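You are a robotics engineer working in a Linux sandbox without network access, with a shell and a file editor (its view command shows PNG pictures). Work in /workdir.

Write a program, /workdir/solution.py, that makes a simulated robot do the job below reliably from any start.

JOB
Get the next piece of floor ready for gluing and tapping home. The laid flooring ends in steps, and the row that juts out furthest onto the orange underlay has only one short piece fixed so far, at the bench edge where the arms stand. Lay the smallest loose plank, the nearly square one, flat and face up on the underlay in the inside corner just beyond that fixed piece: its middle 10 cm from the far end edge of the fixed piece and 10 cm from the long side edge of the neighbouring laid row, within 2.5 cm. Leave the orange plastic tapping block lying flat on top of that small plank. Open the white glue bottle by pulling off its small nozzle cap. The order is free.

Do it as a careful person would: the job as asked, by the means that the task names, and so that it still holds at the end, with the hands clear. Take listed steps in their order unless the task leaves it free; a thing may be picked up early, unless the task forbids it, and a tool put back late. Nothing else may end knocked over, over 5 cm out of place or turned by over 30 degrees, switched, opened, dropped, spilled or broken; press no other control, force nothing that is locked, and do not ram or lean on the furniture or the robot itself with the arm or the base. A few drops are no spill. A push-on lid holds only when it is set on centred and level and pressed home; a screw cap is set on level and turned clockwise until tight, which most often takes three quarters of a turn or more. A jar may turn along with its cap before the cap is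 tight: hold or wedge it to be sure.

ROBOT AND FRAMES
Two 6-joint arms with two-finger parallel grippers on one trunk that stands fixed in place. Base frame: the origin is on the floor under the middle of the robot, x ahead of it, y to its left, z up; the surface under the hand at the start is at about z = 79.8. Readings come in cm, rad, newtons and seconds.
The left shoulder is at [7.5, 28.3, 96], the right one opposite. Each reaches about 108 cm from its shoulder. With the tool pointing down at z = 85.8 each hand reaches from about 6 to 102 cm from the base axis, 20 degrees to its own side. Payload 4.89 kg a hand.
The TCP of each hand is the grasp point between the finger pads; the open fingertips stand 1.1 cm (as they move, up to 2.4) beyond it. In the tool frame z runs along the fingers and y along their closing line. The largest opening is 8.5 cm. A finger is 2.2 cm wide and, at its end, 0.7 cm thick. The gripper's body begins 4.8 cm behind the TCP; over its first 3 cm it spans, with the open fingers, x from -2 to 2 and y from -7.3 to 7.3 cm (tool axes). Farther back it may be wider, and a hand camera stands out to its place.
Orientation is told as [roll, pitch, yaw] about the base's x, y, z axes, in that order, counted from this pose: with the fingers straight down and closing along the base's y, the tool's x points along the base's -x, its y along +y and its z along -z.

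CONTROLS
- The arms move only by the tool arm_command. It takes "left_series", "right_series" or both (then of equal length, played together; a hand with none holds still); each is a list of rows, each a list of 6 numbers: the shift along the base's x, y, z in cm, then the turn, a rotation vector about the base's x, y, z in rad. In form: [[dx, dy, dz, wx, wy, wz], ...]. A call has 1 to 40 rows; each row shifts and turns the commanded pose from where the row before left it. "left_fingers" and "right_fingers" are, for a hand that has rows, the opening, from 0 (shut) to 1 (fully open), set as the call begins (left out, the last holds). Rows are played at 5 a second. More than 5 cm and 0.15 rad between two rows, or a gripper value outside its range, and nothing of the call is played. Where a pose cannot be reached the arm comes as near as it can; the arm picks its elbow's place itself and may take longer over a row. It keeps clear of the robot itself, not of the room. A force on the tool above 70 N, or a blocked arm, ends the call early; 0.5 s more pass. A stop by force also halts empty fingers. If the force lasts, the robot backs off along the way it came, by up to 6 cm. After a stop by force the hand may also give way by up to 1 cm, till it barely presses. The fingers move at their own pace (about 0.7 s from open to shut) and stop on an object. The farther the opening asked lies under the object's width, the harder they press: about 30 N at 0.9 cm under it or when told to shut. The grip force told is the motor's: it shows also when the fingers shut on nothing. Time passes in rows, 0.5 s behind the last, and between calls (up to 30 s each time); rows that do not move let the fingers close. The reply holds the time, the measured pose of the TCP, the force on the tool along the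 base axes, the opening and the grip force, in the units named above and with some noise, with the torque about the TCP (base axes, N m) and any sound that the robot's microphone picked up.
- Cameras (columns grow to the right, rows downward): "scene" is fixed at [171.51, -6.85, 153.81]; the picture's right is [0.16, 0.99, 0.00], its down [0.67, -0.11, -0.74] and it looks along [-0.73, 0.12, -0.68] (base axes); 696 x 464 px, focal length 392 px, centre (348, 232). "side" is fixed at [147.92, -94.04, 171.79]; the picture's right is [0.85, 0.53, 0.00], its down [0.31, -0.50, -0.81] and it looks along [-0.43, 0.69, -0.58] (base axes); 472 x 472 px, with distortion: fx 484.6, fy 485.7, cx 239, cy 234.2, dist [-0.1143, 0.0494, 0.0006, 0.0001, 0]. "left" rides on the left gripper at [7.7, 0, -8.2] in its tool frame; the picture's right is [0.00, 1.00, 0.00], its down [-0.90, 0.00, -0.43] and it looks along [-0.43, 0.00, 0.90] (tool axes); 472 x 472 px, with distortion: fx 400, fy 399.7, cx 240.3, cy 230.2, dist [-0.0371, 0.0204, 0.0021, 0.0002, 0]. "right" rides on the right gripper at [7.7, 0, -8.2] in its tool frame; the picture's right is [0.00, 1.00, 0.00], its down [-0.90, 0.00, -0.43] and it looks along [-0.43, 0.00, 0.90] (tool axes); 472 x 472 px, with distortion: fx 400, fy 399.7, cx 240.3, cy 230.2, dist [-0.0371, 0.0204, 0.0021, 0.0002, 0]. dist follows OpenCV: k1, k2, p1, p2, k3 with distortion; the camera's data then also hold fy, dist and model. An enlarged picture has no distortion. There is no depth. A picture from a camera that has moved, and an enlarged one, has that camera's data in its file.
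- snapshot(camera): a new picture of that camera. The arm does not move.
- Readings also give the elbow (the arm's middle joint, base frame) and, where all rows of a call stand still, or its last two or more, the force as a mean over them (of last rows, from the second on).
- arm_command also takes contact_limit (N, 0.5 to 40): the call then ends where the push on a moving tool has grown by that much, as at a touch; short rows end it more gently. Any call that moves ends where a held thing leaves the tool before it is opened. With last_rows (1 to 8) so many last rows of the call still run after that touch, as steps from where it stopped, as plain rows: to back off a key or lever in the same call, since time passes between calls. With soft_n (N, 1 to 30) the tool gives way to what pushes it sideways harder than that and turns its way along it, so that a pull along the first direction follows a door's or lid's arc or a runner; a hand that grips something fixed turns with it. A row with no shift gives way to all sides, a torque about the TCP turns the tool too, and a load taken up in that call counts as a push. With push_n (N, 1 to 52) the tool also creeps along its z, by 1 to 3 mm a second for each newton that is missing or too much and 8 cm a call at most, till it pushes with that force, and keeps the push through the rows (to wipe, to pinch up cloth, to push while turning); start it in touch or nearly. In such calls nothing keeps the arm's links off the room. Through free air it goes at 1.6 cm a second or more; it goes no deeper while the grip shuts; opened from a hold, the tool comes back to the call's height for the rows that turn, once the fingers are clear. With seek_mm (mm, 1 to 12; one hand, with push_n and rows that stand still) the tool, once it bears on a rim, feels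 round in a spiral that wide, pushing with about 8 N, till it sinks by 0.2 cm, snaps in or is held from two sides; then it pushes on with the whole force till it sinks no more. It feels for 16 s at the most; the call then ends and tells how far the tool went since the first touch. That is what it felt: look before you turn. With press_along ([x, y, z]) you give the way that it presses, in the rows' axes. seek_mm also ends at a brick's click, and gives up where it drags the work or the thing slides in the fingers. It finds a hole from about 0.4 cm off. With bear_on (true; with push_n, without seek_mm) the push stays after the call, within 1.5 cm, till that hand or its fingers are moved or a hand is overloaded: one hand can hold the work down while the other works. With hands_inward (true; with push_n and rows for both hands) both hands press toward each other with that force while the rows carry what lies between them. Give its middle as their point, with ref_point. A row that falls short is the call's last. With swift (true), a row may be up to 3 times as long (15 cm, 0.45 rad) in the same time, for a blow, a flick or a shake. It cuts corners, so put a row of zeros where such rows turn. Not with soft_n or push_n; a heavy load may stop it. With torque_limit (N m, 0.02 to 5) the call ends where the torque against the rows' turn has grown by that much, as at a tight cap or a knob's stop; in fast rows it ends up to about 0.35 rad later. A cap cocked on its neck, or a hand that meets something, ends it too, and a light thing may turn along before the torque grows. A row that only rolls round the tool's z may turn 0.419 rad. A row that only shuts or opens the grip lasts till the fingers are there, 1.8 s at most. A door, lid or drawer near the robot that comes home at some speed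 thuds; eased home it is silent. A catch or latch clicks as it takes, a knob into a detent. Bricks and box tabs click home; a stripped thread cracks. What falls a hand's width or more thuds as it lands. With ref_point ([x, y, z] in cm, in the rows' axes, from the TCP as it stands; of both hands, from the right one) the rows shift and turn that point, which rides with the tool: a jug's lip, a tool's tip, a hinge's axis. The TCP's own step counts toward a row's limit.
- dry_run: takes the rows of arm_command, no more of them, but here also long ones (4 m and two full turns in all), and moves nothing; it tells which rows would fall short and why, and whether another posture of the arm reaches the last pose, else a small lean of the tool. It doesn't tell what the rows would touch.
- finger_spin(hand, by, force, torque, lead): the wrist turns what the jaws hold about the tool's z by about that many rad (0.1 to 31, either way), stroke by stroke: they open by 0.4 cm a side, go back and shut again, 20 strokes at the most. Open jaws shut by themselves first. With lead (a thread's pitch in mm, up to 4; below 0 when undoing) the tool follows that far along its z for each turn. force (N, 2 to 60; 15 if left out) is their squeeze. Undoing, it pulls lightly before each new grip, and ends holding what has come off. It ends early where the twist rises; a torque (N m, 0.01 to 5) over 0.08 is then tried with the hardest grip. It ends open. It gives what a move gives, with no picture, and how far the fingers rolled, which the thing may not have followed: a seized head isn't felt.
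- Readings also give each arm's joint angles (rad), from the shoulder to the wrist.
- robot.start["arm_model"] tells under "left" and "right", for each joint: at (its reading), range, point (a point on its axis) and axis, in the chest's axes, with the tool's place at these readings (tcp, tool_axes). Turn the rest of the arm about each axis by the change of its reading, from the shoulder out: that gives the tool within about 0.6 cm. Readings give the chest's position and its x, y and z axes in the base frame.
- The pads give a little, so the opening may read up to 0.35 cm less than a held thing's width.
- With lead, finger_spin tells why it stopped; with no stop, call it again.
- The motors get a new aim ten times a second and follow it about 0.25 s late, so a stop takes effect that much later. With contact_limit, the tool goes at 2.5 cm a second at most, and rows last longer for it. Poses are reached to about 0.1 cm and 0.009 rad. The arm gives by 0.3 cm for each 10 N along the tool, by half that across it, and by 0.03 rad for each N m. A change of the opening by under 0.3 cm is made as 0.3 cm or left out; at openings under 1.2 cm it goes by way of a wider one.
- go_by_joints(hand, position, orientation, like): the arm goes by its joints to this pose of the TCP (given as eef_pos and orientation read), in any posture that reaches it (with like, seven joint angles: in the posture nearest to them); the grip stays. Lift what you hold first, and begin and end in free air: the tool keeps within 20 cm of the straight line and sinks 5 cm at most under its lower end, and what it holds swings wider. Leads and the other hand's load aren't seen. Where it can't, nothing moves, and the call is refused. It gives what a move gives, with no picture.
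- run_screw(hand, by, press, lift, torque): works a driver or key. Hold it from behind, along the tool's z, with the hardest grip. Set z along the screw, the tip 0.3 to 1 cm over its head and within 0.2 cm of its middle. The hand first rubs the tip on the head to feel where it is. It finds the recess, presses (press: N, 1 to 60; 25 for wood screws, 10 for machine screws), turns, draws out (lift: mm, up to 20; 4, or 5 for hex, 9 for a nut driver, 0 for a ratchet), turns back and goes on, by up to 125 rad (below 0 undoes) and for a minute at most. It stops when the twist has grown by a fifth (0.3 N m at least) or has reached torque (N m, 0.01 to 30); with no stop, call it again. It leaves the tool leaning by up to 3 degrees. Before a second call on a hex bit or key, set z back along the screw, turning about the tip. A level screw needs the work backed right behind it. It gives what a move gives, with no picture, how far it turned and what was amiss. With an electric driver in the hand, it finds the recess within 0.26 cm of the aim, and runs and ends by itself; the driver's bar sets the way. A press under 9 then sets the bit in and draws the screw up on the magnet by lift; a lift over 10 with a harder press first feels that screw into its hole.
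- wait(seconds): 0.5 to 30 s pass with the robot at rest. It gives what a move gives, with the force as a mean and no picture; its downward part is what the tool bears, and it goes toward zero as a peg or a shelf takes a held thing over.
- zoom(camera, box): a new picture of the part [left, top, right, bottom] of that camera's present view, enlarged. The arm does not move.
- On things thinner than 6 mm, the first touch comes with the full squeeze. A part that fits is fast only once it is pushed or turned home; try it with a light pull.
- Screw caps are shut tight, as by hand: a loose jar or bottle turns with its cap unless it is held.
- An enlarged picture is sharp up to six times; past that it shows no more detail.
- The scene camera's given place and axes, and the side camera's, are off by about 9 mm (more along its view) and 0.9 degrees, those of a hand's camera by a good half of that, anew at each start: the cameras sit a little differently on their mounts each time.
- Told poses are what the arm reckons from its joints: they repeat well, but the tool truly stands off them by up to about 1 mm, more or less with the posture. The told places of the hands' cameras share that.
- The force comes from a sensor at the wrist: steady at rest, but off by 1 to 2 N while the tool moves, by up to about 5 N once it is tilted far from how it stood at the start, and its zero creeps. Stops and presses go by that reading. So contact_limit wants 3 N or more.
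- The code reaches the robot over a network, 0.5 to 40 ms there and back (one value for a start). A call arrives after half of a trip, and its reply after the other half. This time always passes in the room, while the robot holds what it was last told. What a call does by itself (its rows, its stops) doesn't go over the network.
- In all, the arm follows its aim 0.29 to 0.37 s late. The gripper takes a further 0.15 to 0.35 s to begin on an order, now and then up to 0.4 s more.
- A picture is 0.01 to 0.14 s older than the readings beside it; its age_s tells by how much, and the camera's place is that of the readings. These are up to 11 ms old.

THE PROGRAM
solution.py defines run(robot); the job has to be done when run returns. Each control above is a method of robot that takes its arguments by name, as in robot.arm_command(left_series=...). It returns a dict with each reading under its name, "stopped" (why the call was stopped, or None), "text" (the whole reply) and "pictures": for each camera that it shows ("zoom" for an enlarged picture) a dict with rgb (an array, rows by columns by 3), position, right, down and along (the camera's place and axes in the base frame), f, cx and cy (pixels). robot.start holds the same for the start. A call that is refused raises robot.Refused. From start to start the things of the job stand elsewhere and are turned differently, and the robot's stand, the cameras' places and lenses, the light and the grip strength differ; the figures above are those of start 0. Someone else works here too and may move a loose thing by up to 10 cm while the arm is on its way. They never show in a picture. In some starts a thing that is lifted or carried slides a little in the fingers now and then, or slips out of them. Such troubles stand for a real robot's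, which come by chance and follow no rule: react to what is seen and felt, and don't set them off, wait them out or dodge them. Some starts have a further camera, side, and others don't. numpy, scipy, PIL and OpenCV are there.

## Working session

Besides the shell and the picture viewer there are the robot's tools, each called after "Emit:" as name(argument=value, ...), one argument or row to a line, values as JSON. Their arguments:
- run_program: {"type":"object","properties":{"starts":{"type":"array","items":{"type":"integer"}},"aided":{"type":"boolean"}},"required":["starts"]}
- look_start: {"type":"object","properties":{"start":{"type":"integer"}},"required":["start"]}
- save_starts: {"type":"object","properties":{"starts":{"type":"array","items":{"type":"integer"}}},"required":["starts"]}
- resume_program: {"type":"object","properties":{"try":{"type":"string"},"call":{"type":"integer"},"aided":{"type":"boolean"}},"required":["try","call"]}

Start 0 reads:
t: 0.0
left_eef_pos: [51.38, 33.61, 105.96]
left_orientation: [0.0, 0.0, 0.0]
left_ft_force: [0.0, 0.0, 0.0]
left_wrist_torque: [0.0, 0.0, 0.0]
left_opening: 8.51
left_finger_force: 0.0
left_joint angles: [-0.112, -0.099, 0.0, 1.88, 1.78, 1.571, -0.112]
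left_elbow: [1.91, 40.81, 138.29]
right_eef_pos: [55.18, -10.0, 113.06]
right_orientation: [0.0, -0.002, 0.0]
right_ft_force: [0.0, 0.0, 0.0]
right_wrist_torque: [0.0, 0.0, 0.0]
right_opening: 8.51
right_finger_force: 0.0
right_joint angles: [0.346, 0.187, 0.0, 1.396, 1.585, 1.571, 0.346]
right_elbow: [13.2, -38.69, 137.81]
chest position: [-0.01, -0.0, 96.0]
chest axes: [[1.0, 0.0, 0.0], [0.0, 1.0, 0.0], [0.0, 0.0, 1.0]]
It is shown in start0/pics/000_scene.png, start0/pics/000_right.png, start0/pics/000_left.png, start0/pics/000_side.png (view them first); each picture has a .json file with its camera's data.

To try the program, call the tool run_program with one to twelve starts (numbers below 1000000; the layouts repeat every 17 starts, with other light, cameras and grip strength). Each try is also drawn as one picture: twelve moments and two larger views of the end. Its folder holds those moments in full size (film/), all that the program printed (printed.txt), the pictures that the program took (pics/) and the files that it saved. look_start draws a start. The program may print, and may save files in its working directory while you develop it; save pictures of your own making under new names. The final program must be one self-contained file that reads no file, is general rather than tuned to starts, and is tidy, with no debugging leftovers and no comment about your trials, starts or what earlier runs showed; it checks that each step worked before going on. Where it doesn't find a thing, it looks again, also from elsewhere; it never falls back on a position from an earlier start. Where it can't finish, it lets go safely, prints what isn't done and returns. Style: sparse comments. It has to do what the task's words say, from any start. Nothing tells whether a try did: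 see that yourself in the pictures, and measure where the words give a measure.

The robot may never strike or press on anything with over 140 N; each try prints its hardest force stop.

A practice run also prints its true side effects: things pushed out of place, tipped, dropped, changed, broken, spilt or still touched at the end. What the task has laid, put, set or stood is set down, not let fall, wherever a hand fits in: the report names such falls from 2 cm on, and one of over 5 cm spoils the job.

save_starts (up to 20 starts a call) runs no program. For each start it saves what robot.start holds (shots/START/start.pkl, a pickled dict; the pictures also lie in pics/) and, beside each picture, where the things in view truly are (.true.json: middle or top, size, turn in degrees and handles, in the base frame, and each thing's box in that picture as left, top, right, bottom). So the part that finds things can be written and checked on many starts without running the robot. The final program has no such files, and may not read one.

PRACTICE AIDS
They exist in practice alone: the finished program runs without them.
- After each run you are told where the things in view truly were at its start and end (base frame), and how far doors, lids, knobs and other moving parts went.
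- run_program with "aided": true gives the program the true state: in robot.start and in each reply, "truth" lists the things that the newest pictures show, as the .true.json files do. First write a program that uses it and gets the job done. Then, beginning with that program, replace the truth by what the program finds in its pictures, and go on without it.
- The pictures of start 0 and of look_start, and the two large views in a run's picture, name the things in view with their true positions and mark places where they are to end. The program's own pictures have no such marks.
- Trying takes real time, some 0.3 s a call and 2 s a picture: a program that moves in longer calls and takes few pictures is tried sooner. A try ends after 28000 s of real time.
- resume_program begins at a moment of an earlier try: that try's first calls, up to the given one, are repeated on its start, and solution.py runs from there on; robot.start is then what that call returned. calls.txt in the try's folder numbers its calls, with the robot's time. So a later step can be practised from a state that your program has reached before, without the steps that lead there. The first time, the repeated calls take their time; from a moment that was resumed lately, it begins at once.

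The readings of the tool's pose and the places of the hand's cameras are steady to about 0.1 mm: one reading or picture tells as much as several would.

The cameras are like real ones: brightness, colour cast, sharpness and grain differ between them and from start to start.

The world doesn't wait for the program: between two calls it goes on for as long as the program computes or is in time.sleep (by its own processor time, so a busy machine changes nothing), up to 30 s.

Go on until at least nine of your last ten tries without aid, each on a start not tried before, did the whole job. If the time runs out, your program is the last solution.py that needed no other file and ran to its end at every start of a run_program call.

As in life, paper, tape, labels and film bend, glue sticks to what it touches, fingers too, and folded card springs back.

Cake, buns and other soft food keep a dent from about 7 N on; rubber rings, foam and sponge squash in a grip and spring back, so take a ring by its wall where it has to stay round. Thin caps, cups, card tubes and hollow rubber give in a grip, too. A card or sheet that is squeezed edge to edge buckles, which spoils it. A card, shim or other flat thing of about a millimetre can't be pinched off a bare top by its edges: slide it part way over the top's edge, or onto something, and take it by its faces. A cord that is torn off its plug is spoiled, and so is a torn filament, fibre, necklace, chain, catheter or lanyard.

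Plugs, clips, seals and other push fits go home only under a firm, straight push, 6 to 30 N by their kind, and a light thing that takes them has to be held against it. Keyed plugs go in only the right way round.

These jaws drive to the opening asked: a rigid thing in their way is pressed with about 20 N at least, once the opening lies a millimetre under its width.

```bash
cd /workdir; ls -laR . | head -50; cat start0/pics/*.json; nproc; free -g; python3 -V; python3 -c "import cv2, scipy, numpy; print(cv2.__version__, scipy.__version__, numpy.__version__)"
```

```text
.:
total 16
drwxr-xr-x  4 agent agent 4096 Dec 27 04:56 .
drwxr-xr-x 22 root  root  4096 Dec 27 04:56 ..
drwxr-xr-x  2 agent agent 4096 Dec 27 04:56 pics
drwxr-xr-x  3 agent agent 4096 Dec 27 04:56 start0

./pics:
total 8
drwxr-xr-x 2 agent agent 4096 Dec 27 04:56 .
drwxr-xr-x 4 agent agent 4096 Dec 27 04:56 ..

./start0:
total 12
drwxr-xr-x 3 agent agent 4096 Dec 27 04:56 .
drwxr-xr-x 4 agent agent 4096 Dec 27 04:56 ..
drwxr-xr-x 2 agent agent 4096 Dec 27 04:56 pics

./start0/pics:
total 1428
drwxr-xr-x 2 agent agent   4096 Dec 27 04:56 .
drwxr-xr-x 3 agent agent   4096 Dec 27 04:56 ..
-rw-r--r-- 1 agent agent    271 Jan  1  1970 000_left.json
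-rw-r--r-- 1 agent agent 304495 Jan  1  1970 000_left.png
-rw-r--r-- 1 agent agent    270 Jan  1  1970 000_right.json
-rw-r--r-- 1 agent agent 264660 Jan  1  1970 000_right.png
-rw-r--r-- 1 agent agent    196 Jan  1  1970 000_scene.json
-rw-r--r-- 1 agent agent 519948 Jan  1  1970 000_scene.png
-rw-r--r-- 1 agent agent    275 Jan  1  1970 000_side.json
-rw-r--r-- 1 agent agent 341655 Jan  1  1970 000_side.png
{"position": [43.83, 33.57, 114.09], "right": [-0.0002, 1.0, 0.0004], "down": [0.9022, 0.0001, 0.4314], "along": [0.4314, 0.0005, -0.9022], "f": 400.0, "cx": 240.3, "cy": 230.2, "fy": 399.7, "dist": [-0.0371, 0.0204, 0.0021, 0.0002, 0], "model": "radial", "age_s": 0.028}{"position": [47.5, -9.99, 121.23], "right": [-0.0005, 1.0, 0.0001], "down": [0.9018, 0.0004, 0.4323], "along": [0.4323, 0.0003, -0.9018], "f": 400.0, "cx": 240.3, "cy": 230.2, "fy": 399.7, "dist": [-0.0371, 0.0204, 0.0021, 0.0002, 0], "model": "radial", "age_s": 0.024}{"position": [171.51, -6.85, 153.81], "right": [0.1637, 0.9865, 0.0], "down": [0.6662, -0.1105, -0.7376], "along": [-0.7276, 0.1207, -0.6753], "f": 391.6, "cx": 348.0, "cy": 232.0, "age_s": 0.099}{"position": [147.92, -94.04, 171.79], "right": [0.8507, 0.5257, 0.0], "down": [0.3063, -0.4957, -0.8127], "along": [-0.4272, 0.6914, -0.5827], "f": 484.6, "cx": 239.0, "cy": 234.2, "fy": 485.7, "dist": [-0.1143, 0.0494, 0.0006, 0.0001, 0], "model": "radial", "age_s": 0.084}2
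               total        used        free      shared  buff/cache   available
Mem:               3           0           3           0           0           3
Swap:              0           0           0
Python 3.13.15
4.12.0 1.16.1 2.3.5
```

View /workdir/start0/pics/000_scene.png

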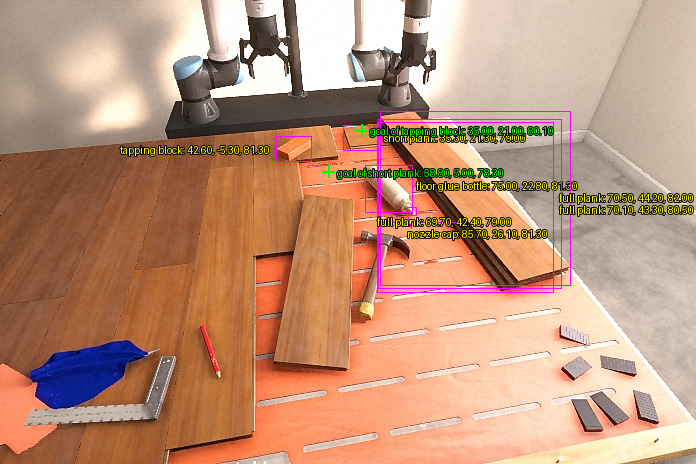

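View /workdir/start0/pics/000_right.png

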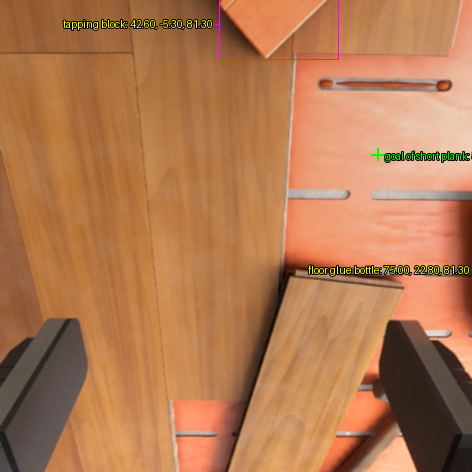

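View /workdir/start0/pics/000_left.png

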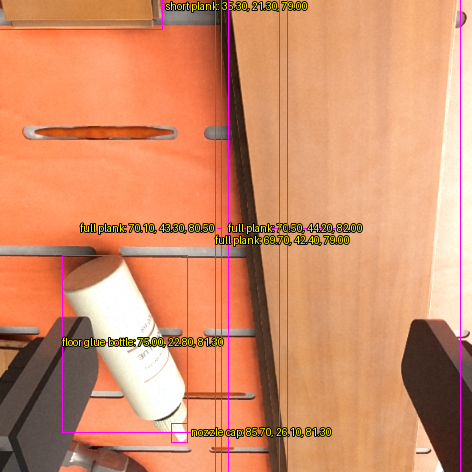

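View /workdir/start0/pics/000_side.png

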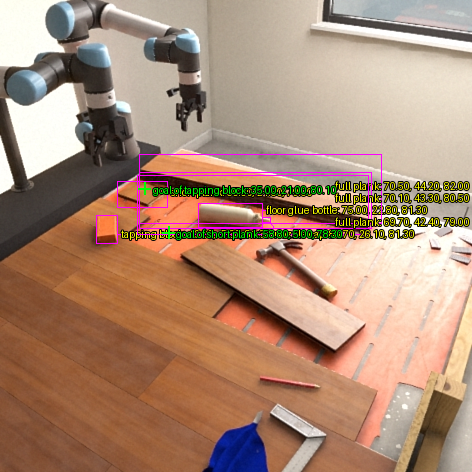

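Emit:
save_starts(
  starts=[0,1,2,3,4,5,6,7,8,9,10,11,12,13,14,15,16],
)

```text
shots/0: start.pkl, pics/000_scene.true.json, pics/000_right.true.json, pics/000_left.true.json, pics/000_side.true.json
shots/1: start.pkl, pics/000_scene.true.json, pics/000_right.true.json, pics/000_left.true.json, pics/000_side.true.json
shots/2: start.pkl, pics/000_scene.true.json, pics/000_right.true.json, pics/000_left.true.json, pics/000_side.true.json
shots/3: start.pkl, pics/000_scene.true.json, pics/000_right.true.json, pics/000_left.true.json, pics/000_side.true.json
shots/4: start.pkl, pics/000_scene.true.json, pics/000_right.true.json, pics/000_left.true.json, pics/000_side.true.json
shots/5: start.pkl, pics/000_scene.true.json, pics/000_right.true.json, pics/000_left.true.json, pics/000_side.true.json
shots/6: start.pkl, pics/000_scene.true.json, pics/000_right.true.json, pics/000_left.true.json, pics/000_side.true.json
shots/7: start.pkl, pics/000_scene.true.json, pics/000_right.true.json, pics/000_left.true.json, pics/000_side.true.json
shots/8: start.pkl, pics/000_scene.true.json, pics/000_right.true.json, pics/000_left.true.json, pics/000_side.true.json
shots/9: start.pkl, pics/000_scene.true.json, pics/000_right.true.json, pics/000_left.true.json, pics/000_side.true.json
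shots/10: start.pkl, pics/000_scene.true.json, pics/000_right.true.json, pics/000_left.true.json, pics/000_side.true.json
shots/11: start.pkl, pics/000_scene.true.json, pics/000_right.true.json, pics/000_left.true.json, pics/000_side.true.json
shots/12: start.pkl, pics/000_scene.true.json, pics/000_right.true.json, pics/000_left.true.json, pics/000_side.true.json
shots/13: start.pkl, pics/000_scene.true.json, pics/000_right.true.json, pics/000_left.true.json, pics/000_side.true.json
shots/14: start.pkl, pics/000_scene.true.json, pics/000_right.true.json, pics/000_left.true.json, pics/000_side.true.json
shots/15: start.pkl, pics/000_scene.true.json, pics/000_right.true.json, pics/000_left.true.json, pics/000_side.true.json
shots/16: start.pkl, pics/000_scene.true.json, pics/000_right.true.json, pics/000_left.true.json, pics/000_side.true.json
```

```bash
cd /workdir; ls shots/0 shots/0/pics; cat shots/0/pics/000_scene.true.json; echo; python3 -c "
import pickle
s=pickle.load(open('shots/0/start.pkl','rb'))
for k,v in s.items():
    if k=='pictures':
        for c,p in v.items():
            print(c,{a:(b if a!='rgb' else b.shape) for a,b in p.items()})
    else: print(k,':',v)
"
```

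```text
shots/0:
pics
start.pkl

shots/0/pics:
000_left.json
000_left.png
000_left.true.json
000_right.json
000_right.png
000_right.true.json
000_scene.json
000_scene.png
000_scene.true.json
000_side.json
000_side.png
000_side.true.json
{"time_s": 0.0, "things": [{"name": "short plank", "centre": [35.3, 21.3, 79.0], "size": [15.5, 11.7, 1.5], "yaw": 180.0, "tilt": 0, "foot_top_z": [78.3, 79.8], "box": [343, 125, 380, 150]}, {"name": "next row", "top": [94.8, 4.0, 78.3], "size": [18.0, 92.0], "yaw": -90.0}, {"name": "tapping block", "centre": [42.6, -5.3, 81.3], "size": [6.0, 12.0, 3.0], "yaw": -137.0, "tilt": 0, "foot_top_z": [79.8, 82.8], "box": [276, 136, 311, 161]}, {"name": "floor glue bottle", "centre": [75.0, 22.8, 81.3], "size": [6.1, 6.1, 23.8], "yaw": -73.0, "tilt": 90, "foot_top_z": [77.8, 84.8], "box": [365, 165, 412, 212]}, {"name": "full plank", "centre": [70.5, 44.2, 82.0], "size": [15.5, 92.0, 1.5], "yaw": -82.0, "tilt": 0, "foot_top_z": [81.3, 82.8], "box": [380, 111, 570, 285]}, {"name": "full plank", "centre": [70.1, 43.3, 80.5], "size": [15.5, 92.0, 1.5], "yaw": -83.0, "tilt": 0, "foot_top_z": [79.8, 81.3], "box": [378, 119, 561, 288]}, {"name": "full plank", "centre": [69.7, 42.4, 79.0], "size": [15.5, 92.0, 1.5], "yaw": -83.0, "tilt": 0, "foot_top_z": [78.3, 79.8], "box": [377, 122, 553, 292]}, {"name": "nozzle cap", "centre": [85.7, 26.1, 81.3], "size": [1.7, 1.7, 2.7], "yaw": -73.0, "tilt": 90, "foot_top_z": [80.3, 82.3], "box": [407, 207, 416, 215]}]}
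stopped : None
text : t: 0.0
left_eef_pos: [51.38, 33.61, 105.96]
left_orientation: [0.0, 0.0, 0.0]
left_ft_force: [0.0, 0.0, 0.0]
left_wrist_torque: [0.0, 0.0, 0.0]
left_opening: 8.51
left_finger_force: 0.0
left_joint angles: [-0.112, -0.099, 0.0, 1.88, 1.78, 1.571, -0.112]
left_elbow: [1.91, 40.81, 138.29]
right_eef_pos: [55.18, -10.0, 113.06]
right_orientation: [0.0, -0.002, 0.0]
right_ft_force: [0.0, 0.0, 0.0]
right_wrist_torque: [0.0, 0.0, 0.0]
right_opening: 8.51
right_finger_force: 0.0
right_joint angles: [0.346, 0.187, 0.0, 1.396, 1.585, 1.571, 0.346]
right_elbow: [13.2, -38.69, 137.81]
chest position: [-0.01, -0.0, 96.0]
chest axes: [[1.0, 0.0, 0.0], [0.0, 1.0, 0.0], [0.0, 0.0, 1.0]]
t : 0.0
left_eef_pos : [51.38, 33.61, 105.96]
left_orientation : [0.0, 0.0, 0.0]
left_ft_force : [0.0, 0.0, 0.0]
left_wrist_torque : [0.0, 0.0, 0.0]
left_opening : 8.51
left_finger_force : 0.0
left_joint angles : [-0.112, -0.099, 0.0, 1.88, 1.78, 1.571, -0.112]
left_elbow : [1.91, 40.81, 138.29]
right_eef_pos : [55.18, -10.0, 113.06]
right_orientation : [0.0, -0.002, 0.0]
right_ft_force : [0.0, 0.0, 0.0]
right_wrist_torque : [0.0, 0.0, 0.0]
right_opening : 8.51
right_finger_force : 0.0
right_joint angles : [0.346, 0.187, 0.0, 1.396, 1.585, 1.571, 0.346]
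right_elbow : [13.2, -38.69, 137.81]
chest position : [-0.01, -0.0, 96.0]
chest axes : [[1.0, 0.0, 0.0], [0.0, 1.0, 0.0], [0.0, 0.0, 1.0]]
scene {'position': array([171.51,  -6.85, 153.81]), 'right': array([0.1637, 0.9865, 0.    ]), 'down': array([ 0.6662, -0.1105, -0.7376]), 'along': array([-0.7276,  0.1207, -0.6753]), 'f': 391.6, 'cx': 348.0, 'cy': 232.0, 'age_s': 0.099, 'rgb': (464, 696, 3)}
right {'position': array([ 47.5 ,  -9.99, 121.23]), 'right': array([-5.e-04,  1.e+00,  1.e-04]), 'down': array([9.018e-01, 4.000e-04, 4.323e-01]), 'along': array([ 4.323e-01,  3.000e-04, -9.018e-01]), 'f': 400.0, 'cx': 240.3, 'cy': 230.2, 'fy': 399.7, 'dist': array([-0.0371,  0.0204,  0.0021,  0.0002,  0.    ]), 'model': 'radial', 'age_s': 0.024, 'rgb': (472, 472, 3)}
left {'position': array([ 43.83,  33.57, 114.09]), 'right': array([-2.e-04,  1.e+00,  4.e-04]), 'down': array([9.022e-01, 1.000e-04, 4.314e-01]), 'along': array([ 4.314e-01,  5.000e-04, -9.022e-01]), 'f': 400.0, 'cx': 240.3, 'cy': 230.2, 'fy': 399.7, 'dist': array([-0.0371,  0.0204,  0.0021,  0.0002,  0.    ]), 'model': 'radial', 'age_s': 0.028, 'rgb': (472, 472, 3)}
side {'position': array([147.92, -94.04, 171.79]), 'right': array([0.8507, 0.5257, 0.    ]), 'down': array([ 0.3063, -0.4957, -0.8127]), 'along': array([-0.4272,  0.6914, -0.5827]), 'f': 484.6, 'cx': 239.0, 'cy': 234.2, 'fy': 485.7, 'dist': array([-1.143e-01,  4.940e-02,  6.000e-04,  1.000e-04,  0.000e+00]), 'model': 'radial', 'age_s': 0.084, 'rgb': (472, 472, 3)}
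arm_model : {'left': {'at': [-0.1117, -0.09931, 0.0, 1.87902, 1.77954, 1.5708, -0.11188], 'range': [[-2.96706, 2.96706], [-1.65806, 1.95477], [0.0, 0.0], [0.03491, 2.86234], [-1.15192, 4.76475], [-2.96706, 2.96706], [-3.05433, 3.05433]], 'point': [[6.0, 42.0, 0.0], [7.54, 28.29, 0.0], [7.54, 28.29, 0.0], [1.89, 40.83, 42.29], [40.0, 45.11, 34.16], [41.41, 32.49, 34.16], [51.35, 33.61, 24.16]], 'axis': [[0.0, 0.0, -1.0], [-0.1115, 0.9938, 0.0], [0.0, 0.0, 0.0], [-0.1115, 0.9938, 0.0], [0.1115, -0.9938, 0.0], [0.9938, 0.1115, -0.0002], [0.0002, 0.0001, 1.0]], 'slides': [False, False, False, False, False, False, False], 'tcp': [51.35, 33.6, 9.95], 'tool_axes': [[-1.0, 0.0002, 0.0002], [0.0002, 1.0, -0.0001], [-0.0002, -0.0001, -1.0]]}, 'right': {'at': [0.34645, 0.18727, 0.0, 1.39626, 1.58441, 1.57132, 0.34627], 'range': [[-2.96706, 2.96706], [-1.65806, 1.95477], [0.0, 0.0], [0.03491, 2.86234], [-1.15192, 4.76475], [-2.96706, 2.96706], [-3.05433, 3.05433]], 'point': [[6.0, -42.0, 0.0], [1.31, -29.02, 0.0], [1.31, -29.02, 0.0], [13.2, -38.66, 41.76], [50.07, -25.35, 41.26], [45.76, -13.4, 41.26], [55.18, -10.01, 31.27]], 'axis': [[0.0, 0.0, 1.0], [-0.3395, 0.9406, 0.0], [0.0, 0.0, 0.0], [-0.3395, 0.9406, 0.0], [0.3395, -0.9406, 0.0], [-0.9406, -0.3395, -0.0008], [0.0009, -0.0003, -1.0]], 'slides': [False, False, False, False, False, False, False], 'tcp': [55.19, -10.01, 17.06], 'tool_axes': [[-1.0, -0.0002, -0.0009], [-0.0002, 1.0, -0.0003], [0.0009, -0.0003, -1.0]]}}
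```

```bash
cd /workdir; mkdir -p w; cat > w/ov.py <<'E'
import pickle, json, cv2, numpy as np
ims=[]
for i in range(17):
    s=pickle.load(open(f'shots/{i}/start.pkl','rb'))
    print('==',i,list(s['pictures'].keys()) if 'pictures' in s else [k for k in s if isinstance(s[k],dict)], s['left_eef_pos'], s['right_eef_pos'],s['chest position'], s['left_orientation'],s['right_orientation'])
    t=json.load(open(f'shots/{i}/pics/000_scene.true.json'))
    for th in t['things']:
        print('   ',th['name'],th.get('centre',th.get('top')),th['size'],th['yaw'],th.get('tilt'))
    P=s['pictures']['scene']
    print('   ',P['position'],P['f'],P['rgb'].shape)
    im=cv2.resize(P['rgb'][:,:,::-1],(696,464)).copy()
    cv2.putText(im,str(i),(10,30),0,1,(0,255,0),2)
    ims.append(im)
ims.append(ims[0]*0)
for k in range(3):
    a=ims[k*6:k*6+6]
    cv2.imwrite(f'w/ov{k}.png',np.vstack([np.hstack(a[0:2]),np.hstack(a[2:4]),np.hstack(a[4:6])]))
E
python3 w/ov.py
```

```text
== 0 ['scene', 'right', 'left', 'side'] [51.38, 33.61, 105.96] [55.18, -10.0, 113.06] [-0.01, -0.0, 96.0] [0.0, 0.0, 0.0] [0.0, -0.002, 0.0]
    short plank [35.3, 21.3, 79.0] [15.5, 11.7, 1.5] 180.0 0
    next row [94.8, 4.0, 78.3] [18.0, 92.0] -90.0 None
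    tapping block [42.6, -5.3, 81.3] [6.0, 12.0, 3.0] -137.0 0
    floor glue bottle [75.0, 22.8, 81.3] [6.1, 6.1, 23.8] -73.0 90
    full plank [70.5, 44.2, 82.0] [15.5, 92.0, 1.5] -82.0 0
    full plank [70.1, 43.3, 80.5] [15.5, 92.0, 1.5] -83.0 0
    full plank [69.7, 42.4, 79.0] [15.5, 92.0, 1.5] -83.0 0
    nozzle cap [85.7, 26.1, 81.3] [1.7, 1.7, 2.7] -73.0 90
    [171.51  -6.85 153.81] 391.6 (464, 696, 3)
== 1 ['scene', 'right', 'left', 'side'] [59.42, 31.95, 112.24] [55.29, -9.29, 112.19] [-0.02, -0.01, 96.01] [0.0, 0.001, 0.002] [0.0, 0.0, 0.0]
    short plank [35.3, 16.3, 79.0] [15.5, 11.7, 1.5] 180.0 0
    next row [94.8, -1.0, 78.3] [18.0, 92.0] -90.0 None
    tapping block [45.6, -15.6, 81.3] [6.0, 12.0, 3.0] -119.0 0
    floor glue bottle [75.0, 17.8, 81.3] [6.1, 6.1, 23.8] -73.0 90
    full plank [70.5, 39.2, 82.0] [15.5, 92.0, 1.5] -82.0 0
    full plank [70.1, 38.3, 80.5] [15.5, 92.0, 1.5] -83.0 0
    full plank [69.7, 37.4, 79.0] [15.5, 92.0, 1.5] -83.0 0
    nozzle cap [85.7, 21.1, 81.3] [1.7, 1.7, 2.7] -73.0 90
    [147.69   9.62 183.4 ] 347.9 (464, 696, 3)
== 2 ['scene', 'right', 'left', 'side'] [52.32, 45.52, 104.6] [55.07, -10.1, 108.71] [0.0, -0.02, 96.0] [0.0, 0.0, 0.0] [0.002, 0.0, 0.0]
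    short plank [30.3, 21.2, 79.0] [15.5, 11.7, 1.5] 180.0 0
    next row [89.8, 4.0, 78.3] [18.0, 92.0] -90.0 None
    tapping block [35.1, -0.1, 81.3] [6.0, 12.0, 3.0] -178.0 0
    floor glue bottle [70.0, 22.8, 81.3] [6.1, 6.1, 23.8] -73.0 90
    full plank [65.5, 44.2, 82.0] [15.5, 92.0, 1.5] -82.0 0
    full plank [65.1, 43.3, 80.5] [15.5, 92.0, 1.5] -83.0 0
    full plank [64.7, 42.4, 79.0] [15.5, 92.0, 1.5] -84.0 0
    nozzle cap [80.7, 26.1, 81.3] [1.7, 1.7, 2.7] -73.0 90
    [161.05  22.34 215.87] 471.3 (464, 696, 3)
== 3 ['scene', 'right', 'left', 'side'] [50.63, 40.15, 107.03] [55.92, -4.04, 105.46] [-0.01, 0.0, 95.99] [0.0, 0.0, 0.0] [0.002, 0.0, -0.002]
    short plank [30.3, 21.2, 79.0] [15.5, 11.7, 1.5] 180.0 0
    next row [89.8, 4.0, 78.3] [18.0, 92.0] -90.0 None
    tapping block [33.3, 3.1, 81.3] [6.0, 12.0, 3.0] 172.0 0
    floor glue bottle [70.0, 22.8, 81.3] [6.1, 6.1, 23.8] -73.0 90
    full plank [65.5, 44.2, 82.0] [15.5, 92.0, 1.5] -82.0 0
    full plank [65.1, 43.3, 80.5] [15.5, 92.0, 1.5] -83.0 0
    full plank [64.7, 42.4, 79.0] [15.5, 92.0, 1.5] -84.0 0
    nozzle cap [80.7, 26.1, 81.3] [1.7, 1.7, 2.7] -73.0 90
    [163.18  50.53 153.57] 536.2 (464, 696, 3)
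== 4 ['scene', 'right', 'left', 'side'] [56.34, 37.83, 103.45] [55.01, -10.98, 111.2] [-0.0, -0.01, 96.01] [0.0, 0.0, 0.002] [0.0, 0.0, -0.002]
    short plank [30.3, 16.3, 79.0] [15.5, 11.7, 1.5] 180.0 0
    next row [89.8, -1.0, 78.3] [18.0, 92.0] -90.0 None
    tapping block [31.0, -14.3, 81.3] [6.0, 12.0, 3.0] -135.0 0
    floor glue bottle [70.0, 17.8, 81.3] [6.1, 6.1, 23.8] -73.0 90
    full plank [65.5, 39.2, 82.0] [15.5, 92.0, 1.5] -82.0 0
    full plank [65.1, 38.3, 80.5] [15.5, 92.0, 1.5] -83.0 0
    full plank [64.7, 37.4, 79.0] [15.5, 92.0, 1.5] -83.0 0
    nozzle cap [80.7, 21.1, 81.3] [1.7, 1.7, 2.7] -73.0 90
    [132.72  59.58 177.  ] 604.5 (464, 696, 3)
== 5 ['scene', 'right', 'left', 'side'] [62.25, 41.83, 104.59] [54.42, -13.47, 108.75] [-0.01, 0.01, 95.99] [-0.001, 0.0, 0.002] [0.0, -0.002, -0.002]
    short plank [30.3, 16.2, 79.0] [15.5, 11.7, 1.5] 180.0 0
    next row [89.8, -1.0, 78.3] [18.0, 92.0] -90.0 None
    tapping block [44.3, -40.9, 81.3] [6.0, 12.0, 3.0] 3.0 0
    floor glue bottle [70.0, 17.8, 81.3] [6.1, 6.1, 23.8] -73.0 90
    full plank [65.5, 39.2, 82.0] [15.5, 92.0, 1.5] -82.0 0
    full plank [65.1, 38.3, 80.5] [15.5, 92.0, 1.5] -83.0 0
    full plank [64.7, 37.4, 79.0] [15.5, 92.0, 1.5] -84.0 0
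    nozzle cap [80.7, 21.1, 81.3] [1.7, 1.7, 2.7] -73.0 90
    [153.46  57.11 201.79] 637.4 (464, 696, 3)
== 6 ['scene', 'right', 'left', 'side'] [63.03, 42.21, 105.04] [55.04, -10.56, 110.7] [-0.01, -0.0, 95.99] [0.0, 0.0, 0.0] [0.0, -0.002, -0.002]
    short plank [30.3, 21.3, 79.0] [15.5, 11.7, 1.5] 180.0 0
    next row [89.8, 4.0, 78.3] [18.0, 92.0] -90.0 None
    tapping block [35.9, -27.3, 81.3] [6.0, 12.0, 3.0] -38.0 0
    floor glue bottle [70.0, 22.8, 81.3] [6.1, 6.1, 23.8] -73.0 90
    full plank [65.5, 44.2, 82.0] [15.5, 92.0, 1.5] -82.0 0
    full plank [65.1, 43.3, 80.5] [15.5, 92.0, 1.5] -83.0 0
    full plank [64.7, 42.4, 79.0] [15.5, 92.0, 1.5] -83.0 0
    nozzle cap [80.7, 26.1, 81.3] [1.7, 1.7, 2.7] -73.0 90
    [152.66 -38.43 159.51] 390.5 (464, 696, 3)
== 7 ['scene', 'right', 'left', 'side'] [55.3, 42.06, 102.45] [55.99, -2.39, 104.54] [0.0, -0.0, 95.99] [0.002, 0.0, 0.0] [0.0, 0.0, -0.002]
    short plank [30.3, 21.2, 79.0] [15.5, 11.7, 1.5] 180.0 0
    next row [89.8, 4.0, 78.3] [18.0, 92.0] -90.0 None
    tapping block [27.6, -16.8, 81.3] [6.0, 12.0, 3.0] -148.0 0
    floor glue bottle [70.0, 22.8, 81.3] [6.1, 6.1, 23.8] -73.0 90
    full plank [65.5, 44.2, 82.0] [15.5, 92.0, 1.5] -82.0 0
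    full plank [65.1, 43.3, 80.5] [15.5, 92.0, 1.5] -83.0 0
    full plank [64.7, 42.4, 79.0] [15.5, 92.0, 1.5] -84.0 0
    nozzle cap [80.7, 26.1, 81.3] [1.7, 1.7, 2.7] -73.0 90
    [150.09 -38.23 160.8 ] 396.2 (464, 696, 3)
== 8 ['scene', 'right', 'left', 'side'] [64.71, 33.66, 108.28] [51.08, -23.07, 106.81] [-0.01, 0.0, 96.0] [-0.002, 0.0, -0.002] [0.0, 0.0, 0.0]
    short plank [30.3, 11.2, 79.0] [15.5, 11.7, 1.5] 180.0 0
    next row [89.8, -6.0, 78.3] [18.0, 92.0] -90.0 None
    tapping block [46.1, -50.3, 81.3] [6.0, 12.0, 3.0] 157.0 0
    floor glue bottle [70.0, 12.8, 81.3] [6.1, 6.1, 23.8] -73.0 90
    full plank [65.5, 34.2, 82.0] [15.5, 92.0, 1.5] -82.0 0
    full plank [65.1, 33.3, 80.5] [15.5, 92.0, 1.5] -83.0 0
    full plank [64.7, 32.4, 79.0] [15.5, 92.0, 1.5] -84.0 0
    nozzle cap [80.7, 16.1, 81.3] [1.7, 1.7, 2.7] -73.0 90
    [151.46  21.5  168.9 ] 397.9 (464, 696, 3)
== 9 ['scene', 'right', 'left', 'side'] [57.99, 46.53, 108.45] [55.68, -6.38, 107.51] [0.01, 0.0, 96.0] [0.0, 0.0, 0.0] [0.002, 0.0, 0.0]
    short plank [35.3, 21.2, 79.0] [15.5, 11.7, 1.5] 180.0 0
    next row [94.8, 4.0, 78.3] [18.0, 92.0] -90.0 None
    tapping block [34.5, -38.3, 81.3] [6.0, 12.0, 3.0] 166.0 0
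    floor glue bottle [75.0, 22.8, 81.3] [6.1, 6.1, 23.8] -73.0 90
    full plank [70.5, 44.2, 82.0] [15.5, 92.0, 1.5] -82.0 0
    full plank [70.1, 43.3, 80.5] [15.5, 92.0, 1.5] -83.0 0
    full plank [69.7, 42.4, 79.0] [15.5, 92.0, 1.5] -84.0 0
    nozzle cap [85.7, 26.1, 81.3] [1.7, 1.7, 2.7] -73.0 90
    [162.22  37.09 156.69] 425.8 (464, 696, 3)
== 10 ['scene', 'right', 'left', 'side'] [56.95, 33.79, 106.95] [53.89, -15.33, 109.49] [0.02, 0.0, 96.0] [0.0, 0.0, 0.0] [0.002, -0.001, 0.0]
    short plank [35.3, 16.2, 79.0] [15.5, 11.7, 1.5] 180.0 0
    next row [94.8, -1.0, 78.3] [18.0, 92.0] -90.0 None
    tapping block [49.6, -21.5, 81.3] [6.0, 12.0, 3.0] 111.0 0
    floor glue bottle [75.0, 17.8, 81.3] [6.1, 6.1, 23.8] -73.0 90
    full plank [70.5, 39.2, 82.0] [15.5, 92.0, 1.5] -82.0 0
    full plank [70.1, 38.3, 80.5] [15.5, 92.0, 1.5] -83.0 0
    full plank [69.7, 37.4, 79.0] [15.5, 92.0, 1.5] -84.0 0
    nozzle cap [85.7, 21.1, 81.3] [1.7, 1.7, 2.7] -73.0 90
    [131.67 -35.05 186.19] 360.4 (464, 696, 3)
== 11 ['scene', 'right', 'left', 'side'] [45.63, 44.78, 109.65] [55.55, -7.2, 104.45] [-0.01, 0.0, 96.01] [-0.003, 0.0, -0.002] [0.0, 0.0, 0.0]
    short plank [30.3, 21.2, 79.0] [15.5, 11.7, 1.5] 180.0 0
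    next row [89.8, 4.0, 78.3] [18.0, 92.0] -90.0 None
    tapping block [33.6, -6.5, 81.3] [6.0, 12.0, 3.0] 150.0 0
    floor glue bottle [70.0, 22.8, 81.3] [6.1, 6.1, 23.8] -73.0 90
    full plank [65.5, 44.2, 82.0] [15.5, 92.0, 1.5] -82.0 0
    full plank [65.1, 43.3, 80.5] [15.5, 92.0, 1.5] -83.0 0
    full plank [64.7, 42.4, 79.0] [15.5, 92.0, 1.5] -84.0 0
    [168.02  26.22 155.57] 428.8 (464, 696, 3)
== 12 ['scene', 'right', 'left', 'side'] [53.02, 18.27, 104.0] [53.18, -17.67, 110.7] [0.02, -0.0, 96.0] [0.0, 0.0, 0.0] [0.002, -0.002, 0.0]
    short plank [30.3, 11.2, 79.0] [15.5, 11.7, 1.5] 180.0 0
    next row [89.8, -6.0, 78.3] [18.0, 92.0] -90.0 None
    tapping block [52.7, -45.7, 81.3] [6.0, 12.0, 3.0] -151.0 0
    floor glue bottle [70.0, 12.8, 81.3] [6.1, 6.1, 23.8] -73.0 90
    full plank [65.5, 34.2, 82.0] [15.5, 92.0, 1.5] -82.0 0
    full plank [65.1, 33.3, 80.5] [15.5, 92.0, 1.5] -83.0 0
    full plank [64.7, 32.4, 79.0] [15.5, 92.0, 1.5] -84.0 0
    nozzle cap [80.7, 16.1, 81.3] [1.7, 1.7, 2.7] -73.0 90
    [154.88 -17.33 174.82] 367.5 (464, 696, 3)
== 13 ['scene', 'right', 'left', 'side'] [50.08, 34.16, 106.41] [55.57, -7.08, 110.22] [-0.01, 0.0, 96.0] [0.0, 0.0, 0.0] [0.002, 0.0, -0.001]
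    short plank [30.3, 16.2, 79.0] [15.5, 11.7, 1.5] 180.0 0
    next row [89.8, -1.0, 78.3] [18.0, 92.0] -90.0 None
    tapping block [31.2, -15.3, 81.3] [6.0, 12.0, 3.0] 35.0 0
    floor glue bottle [70.0, 17.8, 81.3] [6.1, 6.1, 23.8] -73.0 90
    full plank [65.5, 39.2, 82.0] [15.5, 92.0, 1.5] -82.0 0
    full plank [65.1, 38.3, 80.5] [15.5, 92.0, 1.5] -83.0 0
    full plank [64.7, 37.4, 79.0] [15.5, 92.0, 1.5] -84.0 0
    nozzle cap [80.7, 21.1, 81.3] [1.7, 1.7, 2.7] -73.0 90
    [156.91   1.21 169.52] 364.0 (464, 696, 3)
== 14 ['scene', 'right', 'left', 'side'] [64.48, 42.24, 108.71] [52.83, -18.72, 102.53] [0.0, 0.01, 96.0] [0.0, 0.0, 0.0] [0.0, 0.0, -0.002]
    short plank [30.3, 11.2, 79.0] [15.5, 11.7, 1.5] 180.0 0
    next row [89.8, -6.0, 78.3] [18.0, 92.0] -90.0 None
    tapping block [27.5, -21.0, 81.3] [6.0, 12.0, 3.0] 134.0 0
    floor glue bottle [70.0, 12.8, 81.3] [6.1, 6.1, 23.8] -73.0 90
    full plank [65.5, 34.2, 82.0] [15.5, 92.0, 1.5] -82.0 0
    full plank [65.1, 33.3, 80.5] [15.5, 92.0, 1.5] -83.0 0
    full plank [64.7, 32.4, 79.0] [15.5, 92.0, 1.5] -84.0 0
    nozzle cap [80.7, 16.1, 81.3] [1.7, 1.7, 2.7] -73.0 90
    [149.46  30.37 176.86] 429.5 (464, 696, 3)
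== 15 ['scene', 'right', 'left', 'side'] [57.99, 33.49, 103.29] [54.3, -13.73, 110.82] [0.01, 0.0, 96.02] [0.002, 0.0, 0.0] [0.002, -0.002, 0.0]
    short plank [30.3, 11.2, 79.0] [15.5, 11.7, 1.5] 180.0 0
    next row [89.8, -6.0, 78.3] [18.0, 92.0] -90.0 None
    tapping block [28.3, -10.7, 81.3] [6.0, 12.0, 3.0] 125.0 0
    floor glue bottle [70.0, 12.8, 81.3] [6.1, 6.1, 23.8] -73.0 90
    full plank [65.5, 34.2, 82.0] [15.5, 92.0, 1.5] -82.0 0
    full plank [65.1, 33.3, 80.5] [15.5, 92.0, 1.5] -83.0 0
    full plank [64.7, 32.4, 79.0] [15.5, 92.0, 1.5] -84.0 0
    nozzle cap [80.7, 16.1, 81.3] [1.7, 1.7, 2.7] -73.0 90
    [160.09  28.64 166.2 ] 456.4 (464, 696, 3)
== 16 ['scene', 'right', 'left', 'side'] [52.44, 19.94, 107.41] [56.99, -21.69, 111.41] [0.0, 0.02, 96.02] [0.0, 0.0, -0.001] [0.0, -0.002, -0.002]
    short plank [35.3, 11.2, 79.0] [15.5, 11.7, 1.5] 180.0 0
    next row [94.8, -6.0, 78.3] [18.0, 92.0] -90.0 None
    tapping block [46.5, -41.3, 81.3] [6.0, 12.0, 3.0] 172.0 0
    floor glue bottle [75.0, 12.8, 81.3] [6.1, 6.1, 23.8] -73.0 90
    full plank [70.5, 34.2, 82.0] [15.5, 92.0, 1.5] -82.0 0
    full plank [70.1, 33.3, 80.5] [15.5, 92.0, 1.5] -83.0 0
    full plank [69.7, 32.4, 79.0] [15.5, 92.0, 1.5] -84.0 0
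    nozzle cap [85.7, 16.1, 81.3] [1.7, 1.7, 2.7] -73.0 90
    [167.23   6.42 161.21] 397.6 (464, 696, 3)
```

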